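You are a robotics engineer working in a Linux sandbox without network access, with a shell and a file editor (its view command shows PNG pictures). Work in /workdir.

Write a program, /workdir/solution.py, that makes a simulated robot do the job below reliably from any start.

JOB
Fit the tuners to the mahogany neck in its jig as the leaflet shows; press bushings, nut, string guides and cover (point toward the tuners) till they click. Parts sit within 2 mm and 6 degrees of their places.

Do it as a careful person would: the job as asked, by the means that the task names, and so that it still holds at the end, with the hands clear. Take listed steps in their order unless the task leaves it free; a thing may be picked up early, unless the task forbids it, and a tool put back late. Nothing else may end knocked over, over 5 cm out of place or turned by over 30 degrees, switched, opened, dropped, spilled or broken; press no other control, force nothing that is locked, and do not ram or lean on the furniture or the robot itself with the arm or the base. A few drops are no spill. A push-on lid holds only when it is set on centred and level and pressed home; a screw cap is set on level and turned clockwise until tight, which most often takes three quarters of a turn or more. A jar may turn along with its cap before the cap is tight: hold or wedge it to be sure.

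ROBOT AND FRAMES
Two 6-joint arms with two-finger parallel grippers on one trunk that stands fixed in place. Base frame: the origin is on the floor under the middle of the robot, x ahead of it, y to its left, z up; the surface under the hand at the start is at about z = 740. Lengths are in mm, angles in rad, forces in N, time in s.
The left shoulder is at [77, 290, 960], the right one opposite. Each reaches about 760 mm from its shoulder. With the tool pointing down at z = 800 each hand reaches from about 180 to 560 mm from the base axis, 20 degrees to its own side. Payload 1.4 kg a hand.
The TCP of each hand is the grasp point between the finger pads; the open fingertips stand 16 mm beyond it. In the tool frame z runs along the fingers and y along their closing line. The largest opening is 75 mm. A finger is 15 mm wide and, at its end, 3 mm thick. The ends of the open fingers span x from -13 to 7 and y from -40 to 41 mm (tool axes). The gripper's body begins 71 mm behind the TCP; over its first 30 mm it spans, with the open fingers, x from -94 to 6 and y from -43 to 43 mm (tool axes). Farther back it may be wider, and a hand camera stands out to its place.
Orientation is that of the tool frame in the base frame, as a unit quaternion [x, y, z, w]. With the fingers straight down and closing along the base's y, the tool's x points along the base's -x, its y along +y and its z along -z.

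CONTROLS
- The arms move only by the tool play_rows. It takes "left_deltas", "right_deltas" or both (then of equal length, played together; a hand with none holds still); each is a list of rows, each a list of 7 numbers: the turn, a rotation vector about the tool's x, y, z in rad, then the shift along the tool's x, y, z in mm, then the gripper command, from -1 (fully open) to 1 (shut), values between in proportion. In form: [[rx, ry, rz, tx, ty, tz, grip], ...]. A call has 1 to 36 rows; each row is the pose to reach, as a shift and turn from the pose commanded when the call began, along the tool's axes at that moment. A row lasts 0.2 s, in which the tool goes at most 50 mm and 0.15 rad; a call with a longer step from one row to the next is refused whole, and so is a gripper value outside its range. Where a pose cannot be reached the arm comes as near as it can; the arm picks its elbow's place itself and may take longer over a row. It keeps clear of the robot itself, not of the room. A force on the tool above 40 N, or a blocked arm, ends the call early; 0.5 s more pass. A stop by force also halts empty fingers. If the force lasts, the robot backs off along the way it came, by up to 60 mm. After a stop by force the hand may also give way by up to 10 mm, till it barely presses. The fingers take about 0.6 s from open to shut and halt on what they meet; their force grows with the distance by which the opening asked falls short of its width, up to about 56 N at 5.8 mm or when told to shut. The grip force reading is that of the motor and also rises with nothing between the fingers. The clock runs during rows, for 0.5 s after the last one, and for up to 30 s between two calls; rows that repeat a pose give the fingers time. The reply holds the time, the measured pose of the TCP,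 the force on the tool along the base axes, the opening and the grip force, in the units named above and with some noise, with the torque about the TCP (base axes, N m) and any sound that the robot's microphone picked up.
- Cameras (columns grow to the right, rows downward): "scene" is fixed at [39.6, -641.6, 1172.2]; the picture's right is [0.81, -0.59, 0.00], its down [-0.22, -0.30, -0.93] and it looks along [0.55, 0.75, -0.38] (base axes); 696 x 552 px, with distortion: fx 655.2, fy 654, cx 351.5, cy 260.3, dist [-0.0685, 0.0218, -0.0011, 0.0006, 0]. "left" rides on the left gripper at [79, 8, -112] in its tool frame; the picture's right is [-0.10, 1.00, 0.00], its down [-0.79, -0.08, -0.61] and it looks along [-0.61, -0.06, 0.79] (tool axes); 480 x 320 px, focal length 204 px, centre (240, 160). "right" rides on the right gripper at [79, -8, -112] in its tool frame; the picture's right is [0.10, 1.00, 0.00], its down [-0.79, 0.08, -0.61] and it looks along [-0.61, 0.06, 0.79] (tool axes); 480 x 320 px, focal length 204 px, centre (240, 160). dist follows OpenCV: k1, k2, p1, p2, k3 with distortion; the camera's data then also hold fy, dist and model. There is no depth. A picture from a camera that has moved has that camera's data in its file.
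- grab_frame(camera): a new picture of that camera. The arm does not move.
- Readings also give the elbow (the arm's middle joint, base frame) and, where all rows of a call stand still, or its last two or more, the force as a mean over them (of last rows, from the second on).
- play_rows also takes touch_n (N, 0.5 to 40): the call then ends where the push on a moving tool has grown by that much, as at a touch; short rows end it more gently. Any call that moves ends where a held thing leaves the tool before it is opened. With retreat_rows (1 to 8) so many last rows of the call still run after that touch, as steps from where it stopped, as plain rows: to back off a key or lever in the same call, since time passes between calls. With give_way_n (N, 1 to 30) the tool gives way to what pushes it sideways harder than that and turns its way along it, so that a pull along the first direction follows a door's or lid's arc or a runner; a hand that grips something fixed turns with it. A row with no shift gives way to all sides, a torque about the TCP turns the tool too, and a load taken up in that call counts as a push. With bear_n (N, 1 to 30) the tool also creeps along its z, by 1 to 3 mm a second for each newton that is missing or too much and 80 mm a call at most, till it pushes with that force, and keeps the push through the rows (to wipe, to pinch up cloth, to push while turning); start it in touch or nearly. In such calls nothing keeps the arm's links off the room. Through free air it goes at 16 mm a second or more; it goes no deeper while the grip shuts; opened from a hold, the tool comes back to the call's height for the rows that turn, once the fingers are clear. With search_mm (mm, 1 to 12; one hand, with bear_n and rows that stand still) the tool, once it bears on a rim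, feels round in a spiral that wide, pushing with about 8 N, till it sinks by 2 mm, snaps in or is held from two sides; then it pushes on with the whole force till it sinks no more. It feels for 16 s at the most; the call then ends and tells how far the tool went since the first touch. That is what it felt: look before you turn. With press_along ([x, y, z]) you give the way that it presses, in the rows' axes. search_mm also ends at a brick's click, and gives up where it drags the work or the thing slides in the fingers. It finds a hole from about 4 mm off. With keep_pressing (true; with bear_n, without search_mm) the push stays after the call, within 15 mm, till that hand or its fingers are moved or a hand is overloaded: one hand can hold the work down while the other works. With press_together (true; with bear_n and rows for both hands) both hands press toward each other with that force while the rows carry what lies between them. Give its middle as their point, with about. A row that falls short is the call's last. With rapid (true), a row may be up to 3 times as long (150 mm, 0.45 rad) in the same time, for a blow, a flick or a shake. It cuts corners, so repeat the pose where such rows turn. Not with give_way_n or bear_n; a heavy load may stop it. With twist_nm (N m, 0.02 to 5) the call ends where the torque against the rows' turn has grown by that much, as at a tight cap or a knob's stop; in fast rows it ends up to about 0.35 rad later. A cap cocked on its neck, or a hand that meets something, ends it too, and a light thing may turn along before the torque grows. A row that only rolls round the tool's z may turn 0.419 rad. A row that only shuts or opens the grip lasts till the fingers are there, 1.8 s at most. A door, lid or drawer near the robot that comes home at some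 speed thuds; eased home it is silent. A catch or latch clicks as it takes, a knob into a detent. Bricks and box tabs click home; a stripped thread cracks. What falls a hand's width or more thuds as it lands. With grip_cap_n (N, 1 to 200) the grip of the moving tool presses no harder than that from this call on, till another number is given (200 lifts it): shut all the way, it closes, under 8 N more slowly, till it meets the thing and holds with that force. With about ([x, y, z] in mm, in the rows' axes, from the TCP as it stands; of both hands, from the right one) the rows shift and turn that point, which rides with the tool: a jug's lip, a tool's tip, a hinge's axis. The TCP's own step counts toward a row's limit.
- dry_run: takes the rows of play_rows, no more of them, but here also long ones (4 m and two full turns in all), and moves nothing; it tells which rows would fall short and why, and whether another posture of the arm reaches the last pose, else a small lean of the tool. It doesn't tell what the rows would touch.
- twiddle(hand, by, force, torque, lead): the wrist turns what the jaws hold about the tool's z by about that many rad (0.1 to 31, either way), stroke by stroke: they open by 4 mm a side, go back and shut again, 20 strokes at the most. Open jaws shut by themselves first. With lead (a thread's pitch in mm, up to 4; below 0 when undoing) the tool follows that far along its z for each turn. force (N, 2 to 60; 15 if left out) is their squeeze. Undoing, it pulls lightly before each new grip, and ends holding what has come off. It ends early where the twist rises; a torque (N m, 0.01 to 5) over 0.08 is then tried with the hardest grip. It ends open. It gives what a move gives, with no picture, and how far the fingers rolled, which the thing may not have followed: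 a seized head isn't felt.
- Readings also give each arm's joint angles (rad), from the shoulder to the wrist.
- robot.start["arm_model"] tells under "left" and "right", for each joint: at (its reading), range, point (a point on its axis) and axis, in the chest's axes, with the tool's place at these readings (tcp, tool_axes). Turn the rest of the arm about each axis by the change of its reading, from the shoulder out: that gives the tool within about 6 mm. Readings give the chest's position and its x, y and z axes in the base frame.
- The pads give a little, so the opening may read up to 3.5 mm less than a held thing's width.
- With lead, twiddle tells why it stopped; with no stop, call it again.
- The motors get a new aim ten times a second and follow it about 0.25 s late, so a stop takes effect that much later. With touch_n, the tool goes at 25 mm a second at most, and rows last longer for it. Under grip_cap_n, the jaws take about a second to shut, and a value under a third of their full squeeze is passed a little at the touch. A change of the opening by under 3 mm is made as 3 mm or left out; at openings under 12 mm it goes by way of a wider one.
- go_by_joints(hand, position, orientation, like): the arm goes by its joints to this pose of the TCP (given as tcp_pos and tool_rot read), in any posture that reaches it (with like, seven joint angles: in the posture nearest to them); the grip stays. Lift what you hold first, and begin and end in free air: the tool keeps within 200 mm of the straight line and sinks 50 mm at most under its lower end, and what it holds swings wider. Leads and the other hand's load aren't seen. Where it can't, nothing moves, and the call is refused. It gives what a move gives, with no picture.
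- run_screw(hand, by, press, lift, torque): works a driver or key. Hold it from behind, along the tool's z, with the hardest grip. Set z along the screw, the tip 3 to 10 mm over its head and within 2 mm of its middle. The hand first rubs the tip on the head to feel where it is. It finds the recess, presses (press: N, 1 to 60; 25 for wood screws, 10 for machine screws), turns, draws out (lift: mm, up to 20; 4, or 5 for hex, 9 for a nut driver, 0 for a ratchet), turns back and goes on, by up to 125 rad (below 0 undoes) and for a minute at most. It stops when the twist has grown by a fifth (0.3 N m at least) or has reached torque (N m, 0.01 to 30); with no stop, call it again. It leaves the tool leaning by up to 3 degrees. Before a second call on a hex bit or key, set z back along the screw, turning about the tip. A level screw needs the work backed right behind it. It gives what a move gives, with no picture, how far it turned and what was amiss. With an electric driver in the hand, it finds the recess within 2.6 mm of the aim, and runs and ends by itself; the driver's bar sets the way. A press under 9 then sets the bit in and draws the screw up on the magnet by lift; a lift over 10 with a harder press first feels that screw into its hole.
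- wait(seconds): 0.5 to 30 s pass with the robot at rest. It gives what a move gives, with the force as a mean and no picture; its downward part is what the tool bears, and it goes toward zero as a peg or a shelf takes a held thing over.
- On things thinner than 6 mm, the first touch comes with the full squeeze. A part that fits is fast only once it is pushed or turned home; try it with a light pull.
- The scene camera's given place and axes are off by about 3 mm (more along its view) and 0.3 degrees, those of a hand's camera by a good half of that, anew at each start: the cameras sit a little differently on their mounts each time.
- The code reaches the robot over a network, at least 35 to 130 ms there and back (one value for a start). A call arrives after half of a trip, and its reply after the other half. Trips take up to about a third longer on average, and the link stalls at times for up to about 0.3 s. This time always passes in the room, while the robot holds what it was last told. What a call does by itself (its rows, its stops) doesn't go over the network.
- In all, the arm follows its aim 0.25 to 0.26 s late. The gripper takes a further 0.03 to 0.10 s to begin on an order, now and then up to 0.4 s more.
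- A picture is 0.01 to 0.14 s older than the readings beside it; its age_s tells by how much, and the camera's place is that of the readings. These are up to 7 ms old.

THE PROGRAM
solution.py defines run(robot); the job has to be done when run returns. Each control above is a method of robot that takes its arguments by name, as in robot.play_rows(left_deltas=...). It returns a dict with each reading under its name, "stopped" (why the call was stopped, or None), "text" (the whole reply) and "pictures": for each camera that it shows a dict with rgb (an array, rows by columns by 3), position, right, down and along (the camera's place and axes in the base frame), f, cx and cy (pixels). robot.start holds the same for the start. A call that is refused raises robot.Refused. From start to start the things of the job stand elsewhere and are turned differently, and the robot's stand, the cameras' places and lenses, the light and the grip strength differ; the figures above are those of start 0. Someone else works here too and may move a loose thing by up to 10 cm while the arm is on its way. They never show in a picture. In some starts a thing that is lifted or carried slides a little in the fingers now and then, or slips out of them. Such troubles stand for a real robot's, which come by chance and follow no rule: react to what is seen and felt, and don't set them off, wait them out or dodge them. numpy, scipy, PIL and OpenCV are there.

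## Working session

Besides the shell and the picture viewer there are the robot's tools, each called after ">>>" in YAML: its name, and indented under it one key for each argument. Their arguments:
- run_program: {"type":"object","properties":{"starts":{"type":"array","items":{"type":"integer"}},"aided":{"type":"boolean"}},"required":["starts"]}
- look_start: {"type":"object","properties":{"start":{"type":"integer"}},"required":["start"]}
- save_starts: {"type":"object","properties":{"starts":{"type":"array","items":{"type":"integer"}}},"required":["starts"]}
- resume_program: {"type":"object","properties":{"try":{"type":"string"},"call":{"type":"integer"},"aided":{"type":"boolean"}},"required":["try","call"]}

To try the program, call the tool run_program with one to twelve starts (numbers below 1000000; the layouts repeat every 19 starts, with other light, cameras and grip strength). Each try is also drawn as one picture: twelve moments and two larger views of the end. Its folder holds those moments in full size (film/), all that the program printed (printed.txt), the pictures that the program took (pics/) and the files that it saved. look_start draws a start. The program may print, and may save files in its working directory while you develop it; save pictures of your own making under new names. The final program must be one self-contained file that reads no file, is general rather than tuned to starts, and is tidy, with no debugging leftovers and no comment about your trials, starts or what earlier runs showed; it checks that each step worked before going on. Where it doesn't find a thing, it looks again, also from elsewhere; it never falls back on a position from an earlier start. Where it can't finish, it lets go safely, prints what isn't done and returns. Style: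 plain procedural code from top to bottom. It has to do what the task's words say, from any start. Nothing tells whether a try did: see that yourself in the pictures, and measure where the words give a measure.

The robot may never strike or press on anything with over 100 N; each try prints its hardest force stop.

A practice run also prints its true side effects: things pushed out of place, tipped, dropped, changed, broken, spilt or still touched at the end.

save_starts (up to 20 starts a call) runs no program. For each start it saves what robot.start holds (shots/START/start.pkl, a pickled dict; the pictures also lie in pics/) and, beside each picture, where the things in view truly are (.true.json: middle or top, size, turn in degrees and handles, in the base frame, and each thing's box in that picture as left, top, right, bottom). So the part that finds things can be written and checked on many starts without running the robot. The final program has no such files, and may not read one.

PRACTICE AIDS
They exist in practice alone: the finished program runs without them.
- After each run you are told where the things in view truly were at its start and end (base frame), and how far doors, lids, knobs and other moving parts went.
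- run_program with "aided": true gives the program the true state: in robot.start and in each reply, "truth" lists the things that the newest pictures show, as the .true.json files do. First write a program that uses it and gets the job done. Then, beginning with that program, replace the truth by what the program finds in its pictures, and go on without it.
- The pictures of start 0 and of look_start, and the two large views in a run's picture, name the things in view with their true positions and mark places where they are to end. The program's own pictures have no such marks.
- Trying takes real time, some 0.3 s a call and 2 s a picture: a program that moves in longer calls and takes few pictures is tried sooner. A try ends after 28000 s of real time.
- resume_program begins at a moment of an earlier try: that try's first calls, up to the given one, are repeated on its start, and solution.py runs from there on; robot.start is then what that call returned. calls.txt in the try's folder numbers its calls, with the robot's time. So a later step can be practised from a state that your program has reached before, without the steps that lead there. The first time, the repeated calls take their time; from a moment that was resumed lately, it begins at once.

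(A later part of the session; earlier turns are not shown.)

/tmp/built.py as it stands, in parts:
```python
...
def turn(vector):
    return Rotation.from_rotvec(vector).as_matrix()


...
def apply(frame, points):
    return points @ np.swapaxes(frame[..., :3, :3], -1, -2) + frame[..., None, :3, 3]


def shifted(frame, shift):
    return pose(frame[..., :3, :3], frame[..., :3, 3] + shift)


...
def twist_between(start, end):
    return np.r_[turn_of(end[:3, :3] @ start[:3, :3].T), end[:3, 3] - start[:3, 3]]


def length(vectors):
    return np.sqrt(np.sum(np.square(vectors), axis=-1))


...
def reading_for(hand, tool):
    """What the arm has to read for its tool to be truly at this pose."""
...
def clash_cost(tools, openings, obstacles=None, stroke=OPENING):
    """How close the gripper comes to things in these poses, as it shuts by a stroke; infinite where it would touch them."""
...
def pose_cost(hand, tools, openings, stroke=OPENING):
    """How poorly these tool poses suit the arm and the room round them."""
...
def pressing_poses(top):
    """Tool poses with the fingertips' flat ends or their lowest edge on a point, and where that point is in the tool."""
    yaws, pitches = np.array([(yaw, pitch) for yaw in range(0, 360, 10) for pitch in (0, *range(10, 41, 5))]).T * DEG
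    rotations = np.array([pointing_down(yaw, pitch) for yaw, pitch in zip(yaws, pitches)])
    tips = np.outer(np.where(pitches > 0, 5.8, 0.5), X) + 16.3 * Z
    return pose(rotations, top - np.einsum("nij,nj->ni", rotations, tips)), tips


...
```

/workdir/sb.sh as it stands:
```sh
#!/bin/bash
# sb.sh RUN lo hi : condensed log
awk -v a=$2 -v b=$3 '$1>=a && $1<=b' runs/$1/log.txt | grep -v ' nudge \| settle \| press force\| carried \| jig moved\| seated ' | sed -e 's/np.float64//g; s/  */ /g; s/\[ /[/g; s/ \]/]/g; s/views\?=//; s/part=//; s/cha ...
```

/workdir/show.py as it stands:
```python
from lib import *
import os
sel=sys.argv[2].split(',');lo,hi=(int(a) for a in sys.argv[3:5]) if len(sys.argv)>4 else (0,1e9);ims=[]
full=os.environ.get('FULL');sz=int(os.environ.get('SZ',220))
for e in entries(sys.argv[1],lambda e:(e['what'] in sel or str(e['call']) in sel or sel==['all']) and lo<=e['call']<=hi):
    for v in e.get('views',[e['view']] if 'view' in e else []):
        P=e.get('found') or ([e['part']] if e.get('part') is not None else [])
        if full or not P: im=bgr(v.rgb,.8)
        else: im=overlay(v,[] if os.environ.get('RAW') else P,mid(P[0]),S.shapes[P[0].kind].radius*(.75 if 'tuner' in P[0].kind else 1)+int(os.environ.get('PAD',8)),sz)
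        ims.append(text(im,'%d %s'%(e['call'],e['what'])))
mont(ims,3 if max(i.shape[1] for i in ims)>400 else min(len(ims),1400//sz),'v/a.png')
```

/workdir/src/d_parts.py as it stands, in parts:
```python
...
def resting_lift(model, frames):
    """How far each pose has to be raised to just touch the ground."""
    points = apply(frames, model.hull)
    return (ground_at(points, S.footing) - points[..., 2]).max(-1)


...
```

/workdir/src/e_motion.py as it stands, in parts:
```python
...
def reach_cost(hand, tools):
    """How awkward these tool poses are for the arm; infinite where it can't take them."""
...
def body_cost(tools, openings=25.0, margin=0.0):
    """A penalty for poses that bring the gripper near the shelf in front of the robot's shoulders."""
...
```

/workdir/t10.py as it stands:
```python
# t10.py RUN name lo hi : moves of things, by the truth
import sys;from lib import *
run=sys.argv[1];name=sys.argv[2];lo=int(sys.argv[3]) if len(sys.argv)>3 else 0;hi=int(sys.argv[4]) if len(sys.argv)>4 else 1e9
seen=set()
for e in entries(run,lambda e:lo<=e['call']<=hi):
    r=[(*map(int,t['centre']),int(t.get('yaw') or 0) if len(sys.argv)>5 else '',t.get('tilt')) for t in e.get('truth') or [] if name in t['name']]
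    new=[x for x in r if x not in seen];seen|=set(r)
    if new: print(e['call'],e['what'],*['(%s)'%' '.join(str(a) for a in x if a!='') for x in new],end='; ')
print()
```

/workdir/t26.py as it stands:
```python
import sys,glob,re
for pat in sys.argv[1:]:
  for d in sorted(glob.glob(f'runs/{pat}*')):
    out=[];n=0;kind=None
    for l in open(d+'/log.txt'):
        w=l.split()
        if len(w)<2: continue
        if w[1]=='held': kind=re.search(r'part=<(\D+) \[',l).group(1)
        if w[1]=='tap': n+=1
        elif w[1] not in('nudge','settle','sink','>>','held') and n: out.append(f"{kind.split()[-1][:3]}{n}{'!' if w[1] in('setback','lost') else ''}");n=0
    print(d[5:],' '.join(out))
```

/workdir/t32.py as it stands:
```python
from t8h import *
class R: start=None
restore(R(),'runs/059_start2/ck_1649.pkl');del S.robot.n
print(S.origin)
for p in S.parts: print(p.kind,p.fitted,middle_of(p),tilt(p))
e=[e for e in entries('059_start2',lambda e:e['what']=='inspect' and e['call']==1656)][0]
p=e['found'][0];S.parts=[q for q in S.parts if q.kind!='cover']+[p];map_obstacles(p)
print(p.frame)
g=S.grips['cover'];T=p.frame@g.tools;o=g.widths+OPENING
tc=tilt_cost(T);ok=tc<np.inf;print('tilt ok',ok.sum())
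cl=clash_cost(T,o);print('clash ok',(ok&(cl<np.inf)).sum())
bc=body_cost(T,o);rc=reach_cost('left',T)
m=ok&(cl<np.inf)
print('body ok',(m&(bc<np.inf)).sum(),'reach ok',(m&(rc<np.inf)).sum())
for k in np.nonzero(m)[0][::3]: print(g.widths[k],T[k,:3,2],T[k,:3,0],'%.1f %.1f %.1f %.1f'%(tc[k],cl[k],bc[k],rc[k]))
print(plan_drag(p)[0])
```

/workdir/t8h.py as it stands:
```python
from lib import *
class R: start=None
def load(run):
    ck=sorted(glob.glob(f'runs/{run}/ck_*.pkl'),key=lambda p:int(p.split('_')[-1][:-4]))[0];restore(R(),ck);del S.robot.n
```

View /workdir/v/a.png

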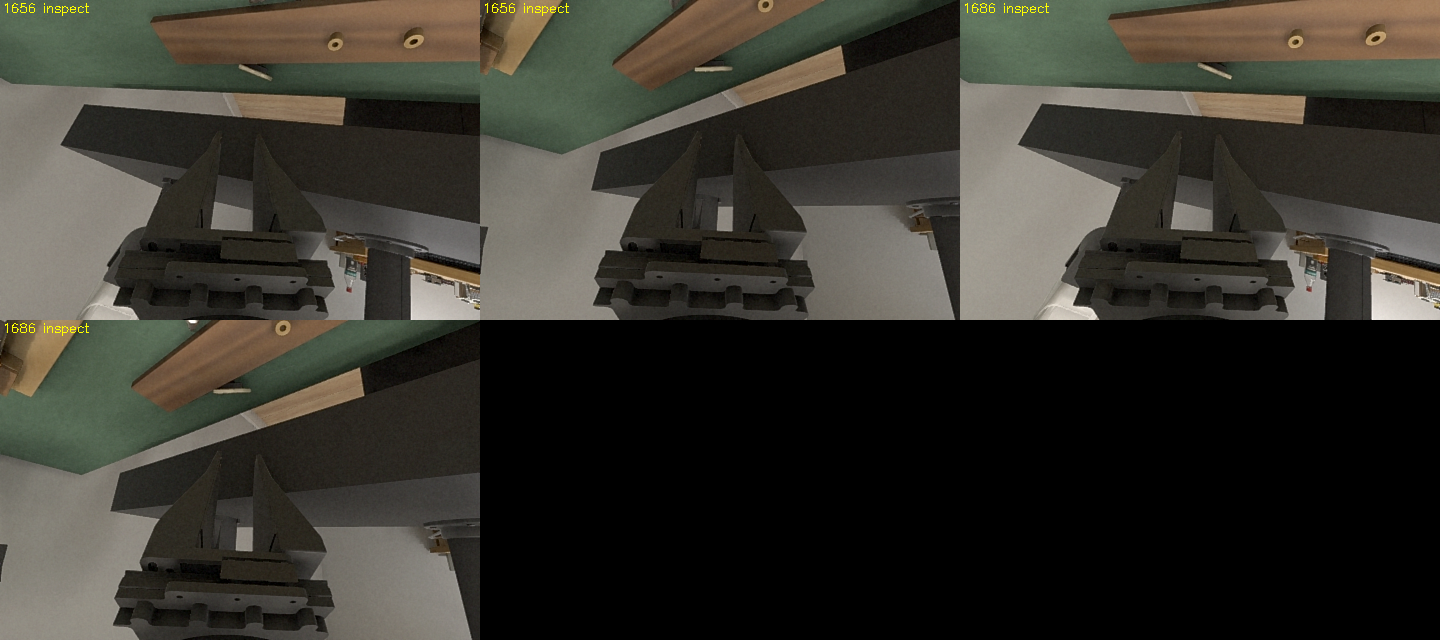

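```bash
cd /workdir && sed -n 1,32p src/a_base.py; sed -n 78,230p src/a_base.py
```

```text
"""Fits tuners, neck, bushings, nut, cover and string guides as the leaflet shows.

Lengths are in mm and angles in rad. Poses are 4 x 4 matrices in the bench frame: the origin lies
on the floor under the middle of the blue nest, y runs along the jig toward the heel, z is up.
"""
import cv2
import numpy as np
from scipy.spatial.transform import Rotation


class Record:
    """A bundle of named values."""

    def __init__(self, **values):
        vars(self).update(values)


S = Record()  # all that the program knows about the robot and the bench
HANDS = ("left", "right")
SIDE = {"left": 1.0, "right": -1.0}
X, Y, Z = np.eye(3)
DEG = np.pi / 180


class Setback(Exception):
    """A step did not work out and has to be tried afresh."""


class Defeat(Exception):
    """A step did not work out however often it was tried."""


    return vectors / (length(vectors)[..., None] + 1e-12)


def pointing_down(yaw=0.0, pitch=0.0, roll=0.0):
    """Tool orientation; a positive pitch swings the fingers away from the hand's camera."""
    return turn(Z * yaw) @ turn(-Y * pitch) @ turn(X * roll) @ np.diag([-1.0, 1, -1])


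# ---------------------------------------------------------------- arm model

JOINTS = [0, 1, 3, 4, 5, 6]
LOWER = np.array([-2.583, -1.536, 0.035, -1.536, 0.035, -2.059])
UPPER = np.array([3.019, 2.059, 3.054, 1.536, 3.107, 2.059])
WRIST = np.array([-43.0, 0, -167])
UPPER_ARM, FOREARM, WRIST_LINK, ELBOW_BEND = 264.0, 252.2, 73.5, 0.2402


def joint_angles(hand, tool):
    """Inverse kinematics for tool poses in the base frame; NaN where out of reach."""
    side, rotation = SIDE[hand], tool[..., :3, :3]
    wrist = tool[..., :3, 3] + rotation @ WRIST - [60, 300 * side, 960]
    azimuth = np.arctan2(wrist[..., 1], wrist[..., 0])
    out = np.stack([np.cos(azimuth), np.sin(azimuth), 0 * azimuth], -1)
    across = np.stack([-out[..., 1], out[..., 0], 0 * azimuth], -1)
    fingers = rotation[..., 2]
    dip = np.arctan2(np.sum(fingers * out, -1), fingers[..., 2]) % (2 * np.pi)
    swing = np.pi / 2 + side * np.arcsin(np.clip(np.sum(fingers * across, -1), -1, 1))
    axis = -np.cos(dip)[..., None] * out + np.sin(dip)[..., None] * Z
    roll = np.arctan2(np.sum(axis * rotation[..., 1], -1), -np.sum(axis * rotation[..., 0], -1))
    radius = np.hypot(wrist[..., 0], wrist[..., 1]) - 20 - WRIST_LINK * np.sin(dip)
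    height = wrist[..., 2] - WRIST_LINK * np.cos(dip)
    cosine = (radius**2 + height**2 - UPPER_ARM**2 - FOREARM**2) / (2 * UPPER_ARM * FOREARM)
    bend = np.arccos(np.where(abs(cosine) < 1, cosine, np.nan))
    lift = np.arctan2(radius, height) - np.arctan2(FOREARM * np.sin(bend), UPPER_ARM + FOREARM * np.cos(bend))
    elbow = bend + ELBOW_BEND
    return np.stack([-side * azimuth, lift, elbow, dip - lift - elbow, swing, -side * roll], -1)


def joint_axes(hand, angles):
    """The axis of each joint, a point on each axis, and the tool's pose, in the base frame."""
    model, frame = S.arm[hand].model, np.eye(4)
    axes, points = unit(np.array(model["axis"])[JOINTS]), np.array(model["point"])[JOINTS] + 960 * Z
    for k, rotation in enumerate(turn(axes * (angles - np.array(model["at"])[JOINTS])[:, None])):
        step = pose(rotation, points[k] - rotation @ points[k])
        axes[k], points[k] = frame[:3, :3] @ axes[k], frame[:3, :3] @ points[k] + frame[:3, 3]
        frame = frame @ step
    rest = pose(turn(turn_of(np.transpose(model["tool_axes"]))), model["tcp"] + 960 * Z)
    return axes, points, frame @ rest


# The readings differ from the truth by joint offsets, sag, backlash, the camera's mount, the arm's
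# foot and a remainder that changes with posture. A Kalman filter holds these for both arms, along
# with the errors in the poses of the bodies whose edges serve as landmarks.
REMAINDER = np.array([0.002] * 3 + [0.45] * 3)
ARM_MEAN = np.r_[np.zeros(6), [0.0007, 0.001, 0.009, 0.017], [-0.0026] + [-0.0007] * 5, np.zeros(6),
                 [0, -0.012, 0, 0, 0, 0], np.zeros(6)]
ARM_SPREAD = np.r_[[0.012] * 3 + [0.04] * 3, [0.001, 0.001, 0.006, 0.01], [0.001] * 6,
                   [0.004] * 3 + [2.0] * 3, [0.008] * 3 + [6.0] * 3, REMAINDER]
ARM_STATE = {"left": slice(0, 34), "right": slice(34, 68)}
BODY_STATE = {"strip": slice(68, 74), "board": slice(74, 80), "neck": slice(80, 86), "jig": slice(86, 92)}
STATE_SIZE = 92


def error_modes(hand, reading, angles, slack):
    """How each of the arm's errors turns and shifts the tool, as twists about the read TCP."""
    axes, points, _ = joint_axes(hand, angles)
    rotation, centre = reading[:3, :3], reading[:3, 3]
    joints = np.c_[axes, np.cross(axes, centre - points)].T
    wrist = centre + rotation @ WRIST
    places = np.array([(points[1] + points[2]) / 2, (points[2] + points[3]) / 2, (points[3] + wrist) / 2,
                       wrist + 20 * rotation[:, 2], centre + rotation @ [-35, 0, -90]])
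    weights = -9.81e-3 * np.outer([1.2, 1.0, 0.45, 0.4, 0.7], Z)
    torques = [np.cross(places[k - 1:] - points[k], weights[k - 1:]).sum(0) @ axes[k] for k in range(1, 5)]
    foot = np.eye(6)
    foot[3:, :3] = np.cross(np.eye(3), centre - points[0]).T
    return np.c_[joints, joints[:, 1:5] * torques, joints * slack, np.kron(np.eye(2), rotation), foot, np.eye(6)]


def true_camera(hand, reading, angles, slack):
    """Where the hand's camera is in the bench frame when the arm reads like this."""
    twist = error_modes(hand, reading, angles, slack) @ S.state[ARM_STATE[hand]]
    return shifted(twisted(reading @ S.arm[hand].mount, twist, reading[:3, 3]), -S.origin)


def tool_pose(hand):
    arm = S.arm[hand]
    return true_camera(hand, arm.reading, arm.angles, arm.slack) @ arm.tool_in_camera


def reading_for(hand, tool):
    """What the arm has to read for its tool to be truly at this pose."""
    arm, reading = S.arm[hand], shifted(tool, S.origin)
    for _ in range(3):
        angles = joint_angles(hand, reading)
        angles = np.where(np.isnan(angles), arm.angles, angles)
        slack = np.clip(arm.slack + (angles - arm.angles) / 0.003, -1, 1)
        reading = reading @ inverse(true_camera(hand, reading, angles, slack) @ arm.tool_in_camera) @ tool
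    return reading


def loosen(hand, amount):
    """Forgets this share of the remainder in the arm's error."""
    part = slice(ARM_STATE[hand].stop - 6, ARM_STATE[hand].stop)
    keep = np.sqrt(max(1 - amount, 0))
    S.state[part] *= keep
    S.spread[part] *= keep
    S.spread[:, part] *= keep
    S.spread[part, part] += np.diag(amount * REMAINDER**2)


def call(control, **arguments):
    """Uses one of the robot's controls, and counts the parts that are heard to click in and to pop out."""
    reply = getattr(S.robot, control)(**arguments)
    heard = " ".join(line for line in reply["text"].splitlines() if "heard" in line)
    S.clicks += ("snap" in heard or "click" in heard) - ("pop" in heard)
    return reply


def take_readings(reply):
    for hand, arm in S.arm.items():
        angles = np.array(reply[hand + "_joint angles"])[JOINTS]
        change = angles - arm.angles
        arm.slack = np.clip(arm.slack + np.where(abs(change) > 0.0015, change, 0) / 0.003, -1, 1)
        if abs(change).max() > 0.0015:
            loosen(hand, 1 - 0.93 * np.exp(-length(change) / 0.3))
        arm.angles = angles
        arm.reading = pose(Rotation.from_quat(reply[hand + "_tool_rot"]).as_matrix(), reply[hand + "_tcp_pos"])
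        arm.width = reply[hand + "_grip_width"]
        arm.force = np.array(reply[hand + "_ft_force"])


def forget():
    """Starts the filter afresh."""
    S.state, S.body = np.r_[ARM_MEAN, ARM_MEAN, np.zeros(24)], {}
    S.spread = np.diag(np.r_[ARM_SPREAD, ARM_SPREAD, np.ones(24)] ** 2)


def begin(robot):
    S.robot, S.arm, S.active, S.origin = robot, {}, None, np.array([440.0, -70, 0])
    S.done, S.clicks, S.missed_at, S.searches, S.setbacks = 0, 0, None, 0, 0
    S.shapes, S.neck_known = part_shapes(), False
    S.grips = part_grips()
    forget()
    for hand in HANDS:
        side = SIDE[hand]
        along, right = np.array([-0.609, -0.061 * side, 0.791]), np.array([-0.0998 * side, 0.995, 0])
        mount = pose(turn(turn_of(np.c_[right, np.cross(along, right), along])), [79, 8 * side, -112])
        S.arm[hand] = Record(model=robot.start["arm_model"][hand], mount=mount, tool_in_camera=inverse(mount),
                             angles=np.array(robot.start[hand + "_joint angles"])[JOINTS], slack=np.zeros(6),
                             load=0.0, grip=-1.0, held=None, mat=None, pictures=0, refused=[])
    take_readings(robot.start)
    for hand in HANDS:
        relax(hand)
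```

```bash
cd /workdir && ls shots | head -30; python - <<'E'
import json,glob
for s in range(19):
    T={}
    for f in glob.glob(f'shots/{s}/pics/*.true.json'):
        d=json.load(open(f))
        L=d if isinstance(d,list) else d.get('things',d)
        for t in L: T[t['name'],tuple(t.get('centre') or [])]=t
    out=[]
    for (n,c),t in sorted(T.items(),key=lambda x:x[0][1]):
        if any(k in n for k in('bushing','nut','cover','guide','tuner')) and c[0]<215: out.append('%s(%d,%d,%d t%s)'%(n.split()[-1][:3],*c,t.get('tilt')))
    print(s,len(T),*out)
print(sorted(set(n for n,c in T)))
E
```

```text
0
1
10
11
12
13
14
15
16
17
18
2
3
4
5
6
7
8
9
0 16
1 16
2 16 cov(176,192,746 t40) bus(179,-181,744 t0) bus(182,-117,746 t73) tun(189,-406,761 t14) bus(212,-167,753 t0) nut(214,244,751 t90)
3 16
4 16 gui(206,207,744 t73)
5 16
6 16
7 16
8 16
9 16
10 16
11 16
12 16
13 16
14 16
15 16
16 16
17 16
18 16
['bass side tuner', 'bone nut', 'mahogany neck', 'string guide', 'treble side tuner', 'truss rod cover', 'tuner bushing']
```

```bash
cd /workdir && cat >> t32.py <<'E'
model=S.shapes['cover'];part=p
skin, hub = apply(part.frame, model.skin[:, :3]), apply(part.frame, np.array([model.weight], float))[0]
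top=skin[np.argmax(skin[:, 2] - 0.3 * length(skin[:, :2] - hub[:2]))];print(top,hub)
tools, tips = pressing_poses(top)
for name,c in (('reach',reach_cost('left',tools)),('body',body_cost(tools,0)),('clash',clash_cost(tools,np.zeros(len(tools)),stroke=0)),('all',pose_cost('left',tools,0,0))):
    print(name,(c<np.inf).sum(),c.min())
c=pose_cost('left',tools,0,0)
for k in np.argsort(c)[:5]: print(k//8*10,k%8*5+5,c[k],twist_between(shifted(tools[k],S.origin),reading_for('left',tools[k])))
for way in (turn(np.outer(np.arange(0, 360, 30) * DEG, Z))[:, None, :, 0] * np.array([12, 22, 36])[:, None]).reshape(-1, 3):
    print(way,resting_lift(model, shifted(part.frame, np.outer([0.3, 0.6, 1], way))).max().round(1),end='; ')
print(S.body['strip'],SLABS['strip'])
print(S.state[ARM_STATE['left']][22:28],S.state[ARM_STATE['right']][22:28])
E
python t32.py | tail -22
```

```text
 [   0.37   -0.87    0.31  358.89]
 [  -0.64    0.      0.77  742.35]
 [   0.      0.      0.      1.  ]]
tilt ok 1343
clash ok 0
body ok 0 reach ok 0
inf
[-163.16  356.62  754.66] [-166.48  360.75  746.99]
reach 132 0.0
body 0 inf
clash 275 0.0
all 0 inf
0 5 inf [ 0.04  0.01  0.02 17.64 11.5  -2.74]
0 10 inf [ 0.03  0.01  0.02 18.85 11.65 -3.27]
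0 15 inf [ 0.03  0.    0.02 19.51 11.64 -3.37]
0 20 inf [ 0.03  0.    0.02 20.18 11.59 -3.34]
0 25 inf [ 0.02 -0.    0.03 20.87 11.5  -3.18]
[12.  0.  0.] 8.9; [22.  0.  0.] 8.9; [36.  0.  0.] 8.9; [10.39  6.    0.  ] 8.9; [19.05 11.    0.  ] 8.9; [31.18 18.    0.  ] 8.9; [ 6.   10.39  0.  ] 4.4; [11.   19.05  0.  ] 8.9; [18.   31.18  0.  ] 8.9; [ 0. 12.  0.] -0.1; [ 0. 22.  0.] -0.1; [ 0. 36.  0.] -0.1; [-6.   10.39  0.  ] -0.1; [-11.    19.05   0.  ] -0.1; [-18.    31.18   0.  ] -0.1; [-10.39   6.     0.  ] -0.1; [-19.05  11.     0.  ] -0.1; [-31.18  18.     0.  ] -0.1; [-12.   0.   0.] -0.1; [-22.   0.   0.] -0.1; [-36.   0.   0.] -0.1; [-10.39  -6.     0.  ] -0.1; [-19.05 -11.     0.  ] -0.1; [-31.18 -18.     0.  ] -0.1; [ -6.   -10.39   0.  ] -0.1; [-11.   -19.05   0.  ] -0.1; [-18.   -31.18   0.  ] -0.1; [ -0. -12.   0.] -0.1; [ -0. -22.   0.] -0.1; [ -0. -36.   0.] -0.1; [  6.   -10.39   0.  ] 4.4; [ 11.   -19.05   0.  ] 8.9; [ 18.   -31.18   0.  ] 8.9; [10.39 -6.    0.  ] 8.9; [ 19.05 -11.     0.  ] 8.9; [ 31.18 -18.     0.  ] 8.9; [[   1.     -0.      0.   -130.22]
 [   0.      1.     -0.    188.  ]
 [  -0.      0.      1.     -0.  ]
 [   0.      0.      0.      1.  ]] ('strip', 0, 0, 24, 260, 749)
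[  0.    -0.01   0.   -21.26  -8.08   2.51] [  0.    -0.01   0.   -29.26  -5.18   2.82]
```

```bash
cd /workdir && sed -n 68,198p src/c_bench.py; sed -n 1,42p src/f_survey.py; sed -n 95,113p src/f_survey.py
```

```text
def expect_body(name, frame, spread, pivot=(0, 0, 0)):
    """Starts over with a body that is thought to lie about here."""
    part = BODY_STATE[name]
    S.body[name], S.state[part], S.spread[part], S.spread[:, part] = frame, 0, 0, 0
    disturb(name, spread, pivot)


def disturb(name, spread, pivot=(0, 0, 0), riders=()):
    """Allows that a body, with those that ride on it, may have been turned about a point of it, and shifted, by so much."""
    modes, centre = np.zeros((STATE_SIZE, 6)), (S.body[name] @ np.r_[pivot, 1])[:3]
    for each in (name, *riders):
        modes[BODY_STATE[each]] = np.eye(6)
        modes[BODY_STATE[each]][3:, :3] = np.cross(centre - S.body[each][:3, 3], np.eye(3)).T
    S.spread += modes * np.square(spread) @ modes.T


def match_marks(view, camera, points, tangents, marks, reach):
    """Seeks each landmark across its edge; gives its error in pixels and whether it was found."""
    pixels, normals, _, _ = edge_geometry(camera, points, tangents)
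    steps = np.arange(-np.ceil(reach.max()) - 3, np.ceil(reach.max()) + 3.1, 0.5)
    line = pixels[:, None] + normals[:, None] * steps[:, None]
    channel = np.sum(sample(view.rgb, line) * marks[:, None, 6:9], -1)
    tone = np.roll(sample(view.tone, line), 3, 1)
    fall = np.roll(channel, 2, 1) - np.roll(channel, -2, 1)
    good = np.all((tone > marks[:, None, 9:12]) & (tone < marks[:, None, 12:15]), -1) & (fall > 10)
    inner, outer = np.roll(channel, 3, 1), np.roll(channel, -4, 1)
    good &= (inner - outer > 0.2 * np.maximum(abs(inner), abs(outer))) & (abs(steps) <= reach[:, None])
    good &= sample(view.mask, line, cv2.INTER_NEAREST) == 0
    error, merit = best_peaks(fall, good * fall * np.exp(-(steps / reach[:, None]) ** 2), steps)
    return error, merit > 0


def locate(view, widest):
    """Corrects the camera's pose and the filter by the landmarks in a picture.

    The landmarks that are surest come first; as they pin the pose down, the others come in reach.
    """
    arm, names = S.arm[view.hand], list(BODY_STATE)
    modes = np.zeros((30, STATE_SIZE))
    modes[:6, ARM_STATE[view.hand]] = error_modes(view.hand, arm.reading, arm.angles, arm.slack)
    modes[6:, 68:] = np.eye(24)
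    prior = inverse(modes @ S.spread @ modes.T + 1e-12 * np.eye(30))
    start = true_camera(view.hand, arm.reading, arm.angles, arm.slack)
    hub = (start @ inverse(arm.mount))[:3, 3]
    twists, normal, marks = np.zeros(30), prior, S.marks
    owner = marks[:, 16].astype(int)
    for stage in range(8):
        camera = twisted(start, twists[:6], hub)
        frames = np.array([twisted(S.body[name], twists[6 + 6 * k:12 + 6 * k]) for k, name in enumerate(names)])[owner]
        points = np.einsum("nij,nj->ni", frames[:, :3, :3], marks[:, :3]) + frames[:, :3, 3]
        tangents = np.einsum("nij,nj->ni", frames[:, :3, :3], marks[:, 3:6])
        pixels, _, gain, depth = edge_geometry(camera, points, tangents)
        slopes = np.zeros((len(marks), 30))
        slopes[:, :6] = -np.c_[np.cross(points - hub, gain), gain]
        for k in range(4):
            slopes[:, 6 + 6 * k:12 + 6 * k] = np.c_[np.cross(points - frames[:, :3, 3], gain), gain] * (owner == k)[:, None]
        doubt = np.sqrt(np.sum(slopes @ inverse(normal) * slopes, 1))
        seen = (depth > 30) & (depth < 480) & np.all((pixels > 3) & (pixels < (476, 316)), 1) & (doubt < widest)
        outward = np.cross(tangents, Z)
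        seen &= (np.sum(gain * outward, 1) > 0.25) & (sample(view.mask, pixels, cv2.INTER_NEAREST) == 0)
        seen &= (marks[:, 15] == 0) | (np.sum(outward * (points - camera[:3, 3]), 1) > 0)
        if seen.sum() < 8:
            return view
        reach = np.maximum(3 * doubt[seen], max(5 - stage / 2, 2))
        error, found = match_marks(view, camera, points[seen], tangents[seen], marks[seen], reach)
        slopes, error, scale = slopes[seen][found], error[found], np.maximum(reach[found] / 6, 0.3)
        step = np.zeros(30)
        for _ in range(4):
            weight = (0.02 if stage < 4 else 0.15) / (scale**2 + (error - slopes @ step) ** 2)
            normal = prior + slopes.T * weight @ slopes
            step = np.linalg.solve(normal, slopes.T @ (weight * error) - prior @ twists)
        twists += step
        if stage >= 4 and reach.max() < 4 and abs(slopes @ step).max(initial=0) < 0.3:
            break
    matched = owner[seen][found][abs(error - slopes @ step) < 0.7]
    view.matches, view.neck_matches = len(matched), np.sum(matched == names.index("neck"))
    if view.matches < 25:
        return view
    spreading = S.spread @ modes.T @ prior
    S.state += spreading @ twists
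    S.spread -= spreading @ (inverse(prior) - inverse(normal)) @ spreading.T
    S.spread = (S.spread + S.spread.T) / 2
    for name in names:
        S.body[name], S.state[BODY_STATE[name]] = twisted(S.body[name], S.state[BODY_STATE[name]]), 0
    view.camera = true_camera(view.hand, arm.reading, arm.angles, arm.slack)
    return view


def look(hand, widest=9.0):
    """Takes a picture and places it by the landmarks whose doubt is less than so many pixels."""
    return locate(snap(hand), widest)


def nest_in(view):
    """The middle of the blue nest in the bench frame as this view has it, or None."""
    blue = ((view.tone[..., 1] > 0.35) & (view.tone[..., 2] > -1.1) & (view.tone[..., 0] < 0.05)).astype(np.uint8)
    count, labels, stats, _ = cv2.connectedComponentsWithStats(cv2.morphologyEx(blue, cv2.MORPH_OPEN, np.ones((3, 3))))
    if count < 2 or stats[1:, 4].max() < 150:
        return None
    points = on_level(view.camera, np.argwhere(labels == 1 + stats[1:, 4].argmax())[:, ::-1], 762)
    return np.percentile(points, [2, 98], axis=0).mean(0) * [1, 1, 0]


def anchor(view):
    """Ties this arm's errors to the nest, which the view has to show whole."""
    arm, middle = S.arm[view.hand], nest_in(view)
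    if middle is None:
        raise Setback("the nest isn't in view")
    modes = np.zeros((6, STATE_SIZE))
    modes[:, ARM_STATE[view.hand]] = error_modes(view.hand, arm.reading, arm.angles, arm.slack)
    lever = middle + 762 * Z - (view.camera @ inverse(arm.mount))[:3, 3]
    sight = middle + 762 * Z - view.camera[:3, 3]
    slopes = (np.eye(3) - np.outer(sight / sight[2], Z))[:2] @ np.c_[np.cross(np.eye(3), lever).T, np.eye(3)] @ modes
    gain = S.spread @ slopes.T @ inverse(slopes @ S.spread @ slopes.T + 9 * np.eye(2))
    S.state -= gain @ middle[:2]
    S.spread -= gain @ slopes @ S.spread
    return locate(view, 9.0)


def expect_bench():
    """What is known of the bench before the first look: its layout, but not quite its place."""
    S.marks = bench_marks()
    expect_body("strip", pose(position=(-129.5, 187.5, 0)), [1e-5, 1e-5, 0.02, 7, 7, 0.01])
    expect_body("board", pose(position=(0, -187, 0)), [1e-5, 1e-5, 0.05, 8, 8, 0.01])
    expect_body("neck", pose(position=(132, 0, 0)), [1e-5] * 6)
    expect_body("jig", np.eye(4), [1e-5] * 6)
    for axis in (25, 26):
        both = np.array([axis, axis + 34])
        S.spread[np.ix_(both, both)] += 20.0**2


# ---------------------------------------------------------------- getting to know the bench

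def view_of(hand, target, distance, **options):
    tool, cost = viewpoint(hand, np.array(target, float), distance, **options)
    if np.isinf(cost):
        raise Setback(f"the {hand} camera can't get there")
    travel(hand, tool, np.inf)
    return look(hand)


def nest_sides_found(view):
    """How many of the nest's sides lie in the picture just where they should."""
    marks = outline_marks("jig", "nest", rectangle(*SLABS["nest"][1:]), 4)
    error, found = match_marks(view, view.camera, marks[:, :3], marks[:, 3:6], marks, np.full(len(marks), 3.0))
    return sum(np.mean((found & (abs(error) < 1))[marks[:, 3:6] @ way > 0.9]) > 0.35 for way in (X, Y, -X, -Y))


def find_nest(hand, first):
    """Looks for the nest, centres the camera on it and ties the arm to the bench."""
    for guess in ((0, 0), (0, 0), (-100, -100), (-100, 100), (100, 100), (100, -100)):
        target = np.r_[guess, 762.0]
        for _ in range(4):
            travel(hand, viewpoint(hand, target, 290, steepness=15 * DEG)[0], np.inf)
            view = snap(hand)
            middle = nest_in(view)
            if middle is None or length(middle[:2] - target[:2]) < 35:
                break
            target[:2] = middle[:2]
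        if middle is None:
            continue
        if first:
            S.origin = S.origin + middle
            view.camera = shifted(view.camera, -middle)
        saved = S.state.copy(), S.spread.copy(), dict(S.body)
        if nest_sides_found(anchor(view)) == 4:
            return view
        S.state, S.spread, S.body = saved
    raise Setback("the nest wasn't found")




def survey():
    """Ties both arms to the bench, and finds the neck and the loose parts."""
    S.parts, S.cradle, S.neck_known, views = [], None, False, []
    forget()
    expect_bench()
    for hand in ("right", "left"):
        views.append(find_nest(hand, hand == "right"))
        measure_fingers(hand)
        views += [view_of(hand, (x, y, 750), 210) for x, y in SURVEY[hand]]
    views = [view for view in views if view.matches > 40]
    find_neck(views, (135, 250, 764), (60, 60, 1), (0.002, 0.005, 0.1))
    S.cradle, S.neck_known, S.marks = S.body["neck"], True, np.vstack([bench_marks(), neck_marks()])
    map_ground()
    for area in BENCH_AREAS:
        S.parts += find_parts(views, area, S.parts)
    note("survey", views=views, found=S.parts)
```

```bash
cd /workdir && ./sb.sh 059_start2 649 1505 150 | grep -v " tap \| sink " | cut -c1-150; python t26.py 059_start2
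```

```text
649 checkpoint name=bushing 2
661 inspect m101/0,m163/18 <bushing [-163.4 -12.9 740.3] t0 c0.87 e0.50> found=<bushing [-163.2 -12.5 741.1] t13 c0.70 e0.36>
666 plan right width=14.10 direct=True cost=6.33
670 before m59/0 <bushing [-163.2 -12.5 741.1] t13 c1.00 e1.00> ch=[0. -0. -0. 0. 0. 0.]
685 shut miss=[0. 0.4 0.1 -1. -0.4 0.6] width=13.30
693 held m155/38 <bushing [22.4 -1.1 802.2] t0 c0.85 e0.56> ch=[-0. -0. -0. 0.2 -0.7 -0.6]
745 held m142/33 <bushing [20.4 1.5 803.9] t0 c0.82 e0.52> ch=[0. 0. -0. -0. 0.2 -0.2]
779 held m154/33 <bushing [21.1 1.7 804.3] t0 c0.82 e0.50> ch=[0. 0. -0. -0. 0.1 -0.3]
820 held m150/29 <bushing [21.3 1.1 804.4] t0 c0.81 e0.51> ch=[0. 0. -0. -0.1 0.3 -0.1]
861 setback the bushing won't go into its place
868 held m70/18 <bushing [25.8 -289.8 752.3] t0 c0.88 e0.48> ch=[0. -0. -0. 0.2 0. -0.2]
871 aside off=[-0.2 0.4 0.1 0.2 0.1 0.4] <bushing [23. -288. 740.1] t0 c0.00 e0.00>
894 measure m203/86,m80/17 <bushing [21.8 3.3 777.8] t4 c-0.47 e0.18> off=[3.4 1.5 -1.5 0.5 1.5 -0.7]
904 inspect m141/63,m208/74 <bushing [-96.3 184.4 740.3] t0 c0.73 e0.47> found=<bushing [-96.3 184. 740.3] t0 c0.89 e0.41>
906 plan right width=14.10 direct=True cost=3.01
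911 before m239/84 <bushing [-96.3 184. 740.3] t0 c0.94 e0.45> ch=[0. 0. 0. 0.1 -0. 0.]
918 shut miss=[-0.3 -0.1 -0.3 0.5 -1.8 -0.6] width=13.00
926 held m127/6 <bushing [18.4 2.7 800.7] t0 c0.78 e0.53> ch=[-0.2 -0.1 0. -0.5 0.8 -0.6]
951 measure m210/93,m73/12 <bushing [21. 1.4 781.2] t4 c0.63 e0.41> off=[-1.4 -3.9 1.1 -0.1 -0.4 2.8]
951 pressplan hand=right cost=1.50 yaw=40 pitch=5
965 touch <bushing [21. 1.4 781.2] t4 c0.00 e1.00> miss=[-0.2 -0.3 -1.4]
970 >> play_rows heard: snap
973 checkpoint name=bushing 3
984 inspect m249/54,m213/88 <bushing [-112.4 274. 750.2] t7 c0.77 e0.49> found=<bushing [-112.6 274.4 749.9] t4 c0.80 e0.55>
986 plan right width=14.10 direct=True cost=0.21
991 before m167/49 <bushing [-112.6 274.4 749.9] t4 c0.64 e0.41> ch=[0. 0. 0. -0. -0.1 -0.]
998 shut miss=[-0.2 0.3 0.2 -1.2 0.4 -0.7] width=13.80
1005 held m241/61 <bushing [-22.5 2.1 803.7] t0 c0.86 e0.58> ch=[0. 0. -0. -0.4 0.6 0.3]
1026 measure m262/97,m104/7 <bushing [-20. 1.6 780.] t5 c0.58 e0.38> off=[2.1 -4.3 0.7 1.2 -0.2 1.5]
1026 pressplan hand=right cost=1.50 yaw=50 pitch=5
1041 touch <bushing [-20. 1.6 780.] t5 c0.00 e1.00> miss=[-0.3 -0.6 -1.1]
1045 >> play_rows heard: snap
1048 checkpoint name=bushing 4
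1059 inspect m186/0,m38/0 <bushing [23.2 -287.9 740.5] t0 c0.00 e1.00> found=<bushing [24.3 -287.3 740.2] t0 c0.87 e0.34>
1061 plan right width=14.10 direct=True cost=0.05
1066 before m56/0 <bushing [23.1 -287.9 740.2] t0 c0.93 e0.51> ch=[-0. -0. -0. -1.2 -0.7 -0.]
1070 shut miss=[0.1 0.3 0.2 -1.1 -0.5 -0.3] width=13.80
1078 held m185/47 <bushing [20.3 42. 802.] t0 c0.91 e0.48> ch=[0.1 -0. -0. 0.1 -0.4 -0.1]
1095 measure m185/95,m73/23 <bushing [22.2 41.3 780.7] t5 c0.58 e0.43> off=[0.4 -4.6 -0.8 1.1 0.1 2.1]
1095 pressplan hand=right cost=1.50 yaw=10 pitch=5
1114 touch <bushing [22.2 41.3 780.7] t5 c0.00 e1.00> miss=[0.3 0.7 -3.]
1118 >> play_rows heard: snap
1121 checkpoint name=bushing 5
1133 inspect m120/0,m213/0 <bushing [-156.1 51.8 744.1] t63 c0.71 e0.26> found=<bushing [-163. 55.8 746.6] t88 c0.63 e0.25>
1133 plan move=None
1133 setback no arm gets at the bushing
1153 measure m151/29,m120/31 <bushing [-19.1 39.8 778.4] t6 c-0.65 e0.19> off=[3.6 -4.4 -0.6 1.2 -1.8 -0.2]
1164 inspect m120/0,m210/0 <bushing [-163. 55.8 746.6] t88 c0.63 e0.25> found=<bushing [-162. 56.3 748.9] t111 c0.70 e0.25>
1164 plan move=None
1164 setback no arm gets at the bushing
1184 measure m151/26,m125/30 <bushing [-19.6 39.4 778.4] t2 c-0.64 e0.20> off=[0.8 -1.7 0.2 0.7 -2.2 -0.2]
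1194 inspect m121/0,m203/0 <bushing [-162. 56.3 748.9] t111 c0.70 e0.25> found=<bushing [-160.5 47.6 750.7] t144 c0.54 e0.25>
1194 plan move=None
1194 setback no arm gets at the bushing
1214 measure m154/28,m120/31 <bushing [-17.8 41.6 778.4] t7 c-0.66 e0.17> off=[5.9 -3.3 0.1 2.6 0.2 -0.2]
1224 inspect m121/0,m212/0 <bushing [-160.5 47.6 750.7] t144 c0.54 e0.25> found=<bushing [-155.2 50.6 745.6] t80 c0.60 e0.24>
1226 >> dry_run right hand would fall short: row 3, 4, 5 (row 3: the arm would meet the robot's body; short by 5.0 mm and 0.175 rad; another posture o
1230 plan left width=14.10 direct=False cost=15.14
1235 before m53/0 <bushing [-155.2 50.6 745.6] t80 c1.00 e1.00> ch=[0. 0. 0. 0. 0. 0.]
1255 shut miss=[-0.5 -0.1 -0.1 0.9 -3.4 2.4] width=13.00
1262 held m126/104 <bushing [76.1 266.5 752.9] t63 c0.83 e0.50> ch=[-9.3 5.3 -0. -1. -1.9 -2.5] slid=True other=((0.27), (0.5))
1262 setback the bushing has slid in the fingers
1270 held m94/43 <bushing [72.7 259.5 757.9] t84 c0.93 e0.29> ch=[-0. 0. -0. -0. -0.2 0.]
1273 aside off=[0.1 -0.2 -0. -0.1 -0.6 0.3] <bushing [73.5 258.2 746.4] t84 c0.00 e0.00>
1297 measure m287/97,m104/20 <bushing [-18.6 42.7 778.5] t4 c-0.68 e0.20> off=[3.8 -1.3 0.8 1.8 1.2 -0.1]
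1310 inspect m78/55,m119/52 <bushing [73.4 257.6 746.8] t84 c0.00 e1.00> found=<bushing [73.2 258. 744.3] t63 c0.93 e0.46>
1312 plan left width=14.10 direct=True cost=2.15
1317 before m128/112 <bushing [73. 257.8 744.3] t63 c0.80 e0.33> ch=[0.1 -0. 0.1 -0.3 -0.2 -0.]
1339 shut miss=[-0.2 -0.7 0.6 -0.4 0.5 1.5] width=13.30
1346 held m127/43 <bushing [-20.8 41.2 803.3] t0 c0.64 e0.53> ch=[-0.2 -0.1 -0. -0.2 -0. -0.6]
1363 measure m134/14,m95/36 <bushing [-20.6 41.8 781.] t5 c0.61 e0.40> off=[4.2 2.3 0.7 -0.3 0.1 2.4]
1363 pressplan hand=right cost=2.00 yaw=120 pitch=5
1376 touch <bushing [-20.6 41.8 781.] t5 c0.00 e1.00> miss=[-1. 0.2 -0.9]
1380 >> play_rows heard: snap
1383 checkpoint name=bushing 6
1394 inspect m282/70,m130/63 <nut [-129.4 416.2 752.4] t86 c1.02 e0.64> found=<nut [-129. 416.8 752.8] t96 c0.98 e0.55>
1394 slots lead=0.31
1396 plan left width=43.00 direct=False cost=18.61
1402 before m111/72 <nut [-128.9 416.8 752.8] t96 c0.97 e0.71> ch=[-0.1 -0. 0.1 0.1 0. 0.]
1414 shut miss=[0.7 0.3 0.4 -1.8 2.8 2.2] width=41.60
1421 held m129/115 <nut [85.2 246. 753.7] t81 c0.99 e0.77> ch=[0.1 -0. -0.1 -0.5 -2. -0.4]
1424 aside off=[-0.2 0.1 -0. -1.5 -0.3 1.9] <nut [84.7 247.2 742.2] t81 c0.00 e0.00>
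1436 inspect m107/42,m152/97 <nut [83.2 247. 744.1] t81 c0.00 e1.00> found=<nut [83.1 248.1 743.3] t90 c1.03 e0.62>
1436 slots lead=0.29
1438 plan left width=43.00 direct=False cost=14.19
1443 before m106/90 <nut [82.8 248.4 743.3] t90 c0.97 e0.75> ch=[0. 0. 0.1 -0.3 0.3 0.]
1460 shut miss=[-0.7 0.2 0.1 1. -0.6 1.6] width=41.60
1469 held m37/0 <nut [89.3 121. 749.7] t12 c1.34 e0.52> ch=[0.1 0. 0. 0. 0. -2.3]
1473 aside off=[0.8 0.2 -0.2 0.2 -0.9 0.3] <nut [90. 121. 740.5] t12 c0.00 e0.00>
1486 inspect m25/0,m60/18 <nut [90.2 120.1 740.8] t13 c0.00 e1.00> found=<nut [91.2 121. 740.8] t0 c1.29 e0.56>
1486 slots lead=0.18
1488 plan right width=43.00 direct=True cost=1.58
1493 before m104/33 <nut [91.3 121.6 740.8] t0 c1.22 e0.67> ch=[0.2 -0.1 0.2 0.1 0.6 0.]
1498 shut miss=[-0. 0.2 0. -0.9 -0.5 -0.7] width=41.90
1505 held m181/64 <nut [-1. 104.4 802.2] t1 c0.31 e0.66> ch=[-0.6 -0. 0. 0. -0.6 0.3]
059_start2 tun1 tun1 tun1 tun1 tun1 tun1 bus2 bus1 bus28! bus2 bus1 bus1 bus1
```

```bash
cd /workdir && ./sb.sh 059_start2 686 862 150 | head -50; python t10.py 059_start2 bushing 660 880; SZ=260 python show.py 059_start2 held 690 830
```

```text
693 held m155/38 <bushing [22.4 -1.1 802.2] t0 c0.85 e0.56> ch=[-0. -0. -0. 0.2 -0.7 -0.6]
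699 tap aim=[0. 0.2 0.] over=[0.7 0.7 20.1] off=[1.8 0.9 18.4]
704 tap aim=[-0.2 0. 0.] over=[1.2 0.2 20.4] off=[0. -0.4 14.6]
705 sink z=13.26
713 tap aim=[-0.8 1.5 0.] over=[-0.3 0.4 19.7] off=[1.5 1.3 18.3]
718 tap aim=[0. -1.5 0.] over=[0.5 0.2 20.2] off=[-0.2 0.7 15.6]
719 sink z=12.30
728 tap aim=[-1.8 0.5 0.] over=[0.6 1. 23.8] off=[0.6 0.6 18.1]
733 tap aim=[-1.8 -0.5 0.] over=[-0.3 -0.2 20.6] off=[1.6 -0.4 14.1]
734 sink z=12.16
742 tap aim=[0.2 1.8 0.] over=[-1.3 -1.2 22.2] off=[-1.7 -0.7 18.4]
745 held m142/33 <bushing [20.4 1.5 803.9] t0 c0.82 e0.52> ch=[0. 0. -0. -0. 0.2 -0.2]
748 tap aim=[2. -0.5 0.] over=[-0.2 0.3 19.8] off=[0.7 0.8 17.9]
751 tap aim=[0.5 1.8 0.] over=[0. 0.2 19.6] off=[1.6 2.2 18.4]
756 tap aim=[2. -1.5 0.] over=[0.8 -1.1 19.9] off=[0.1 -1. 16.8]
757 sink z=16.65
762 tap aim=[-1.2 2.8 0.] over=[0.9 1.8 20.9] off=[0.4 1.3 18.1]
765 tap aim=[1.8 1.8 0.] over=[0.4 0. 19.2] off=[1.7 -0.1 18.1]
770 tap aim=[-2.5 1.8 0.] over=[-1.4 1.5 20.9] off=[-1. 1.2 18.]
775 tap aim=[-1.5 -2.2 0.] over=[1.3 0.5 20.4] off=[0.8 -0.6 16.7]
776 sink z=16.42
779 held m154/33 <bushing [21.1 1.7 804.3] t0 c0.82 e0.50> ch=[0. 0. -0. -0. 0.1 -0.3]
784 tap aim=[0. 1.5 0.] over=[0. 0.5 20.2] off=[4.1 3.8 14.9]
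785 sink z=12.67
793 tap aim=[1. -3. 0.] over=[1. 0.4 21.6] off=[1.4 0.7 16.5]
794 sink z=16.40
799 tap aim=[-2.8 1.5 0.] over=[0.6 0.1 21.2] off=[0.6 -0. 17.7]
803 tap aim=[1.8 -0.8 0.] over=[-0.1 0.4 19.1] off=[2.4 2. 17.4]
806 tap aim=[-0.5 -3.2 0.] over=[-0.1 -0.1 20.] off=[3. 1.4 17.]
807 sink z=16.60
812 tap aim=[-2.5 -2.2 0.] over=[-2.7 0.2 19.2] off=[-0.7 1.1 17.2]
817 tap aim=[-2. 3. 0.] over=[0.3 1. 19.9] off=[0.6 1.2 17.6]
820 held m150/29 <bushing [21.3 1.1 804.4] t0 c0.81 e0.51> ch=[0. 0. -0. -0.1 0.3 -0.1]
825 tap aim=[3.2 -1. 0.] over=[-0.8 -0.7 20.3] off=[2.2 1.3 16.9]
826 sink z=11.77
834 tap aim=[-3.8 0.5 0.] over=[-3. -0.9 19.1] off=[-0.6 -0.1 17.6]
839 tap aim=[2. 2.5 0.] over=[0.2 0.3 19.5] off=[0.3 -0.2 17.2]
842 tap aim=[-2. -2.5 0.] over=[-0. -0.4 20.] off=[-0.9 -0.7 16.6]
843 sink z=16.32
847 tap aim=[0.8 3.8 0.] over=[-0.1 -0.1 19.8] off=[2.7 1.1 16.6]
848 sink z=12.21
856 tap aim=[1.8 0.8 0.] over=[-0.8 -0.5 20.1] off=[3.2 1.7 17.2]
861 tap aim=[-3.5 1.2 0.] over=[0.4 0.3 20.] off=[1.9 1.3 17.6]
861 setback the bushing won't go into its place
661 inspect (246 16 744 0) (364 -206 783 0) (229 106 753 0) (183 -117 746 72) (322 -206 783 0) (179 -181 744 0); 685 shut (182 -117 746 73); 693 held (364 -169 806 13); 699 tap (365 -165 801 13); 704 tap (363 -167 797 13); 705 sink (363 -167 796 13); 713 tap (363 -206 783 0) (321 -206 783 0) (364 -163 801 12); 718 tap (363 -167 798 13); 719 sink (363 -167 795 13); 728 tap (362 -165 801 13); 742 tap (362 -206 783 0) (320 -206 783 0); 745 held (362 -166 808 12); 748 tap (366 -166 801 13); 751 tap (366 -162 801 13); 756 tap (366 -169 800 12); 762 tap (363 -162 801 12); 765 tap (367 -165 801 12); 770 tap (360 -163 801 12); 775 tap (362 -169 800 13); 776 sink (363 -169 800 13); 779 held (363 -167 809 13); 784 tap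 (368 -161 798 13); 785 sink (367 -160 796 13); 799 tap (361 -165 801 11); 803 tap (368 -166 801 12); 806 tap (366 -168 800 12); 812 tap (360 -168 801 11); 817 tap (362 -163 801 11); 820 held (363 -168 809 11); 825 tap (369 -166 801 11); 826 sink (370 -166 796 11); 834 tap (359 -167 801 12); 839 tap (365 -165 801 11); 842 tap (361 -170 800 12); 847 tap (367 -162 800 11); 848 sink (368 -161 796 11); 856 tap (368 -165 801 12); 861 tap (362 -164 801 11); 868 held (367 -457 758 11); 871 aside (364 -455 746 10); 
```

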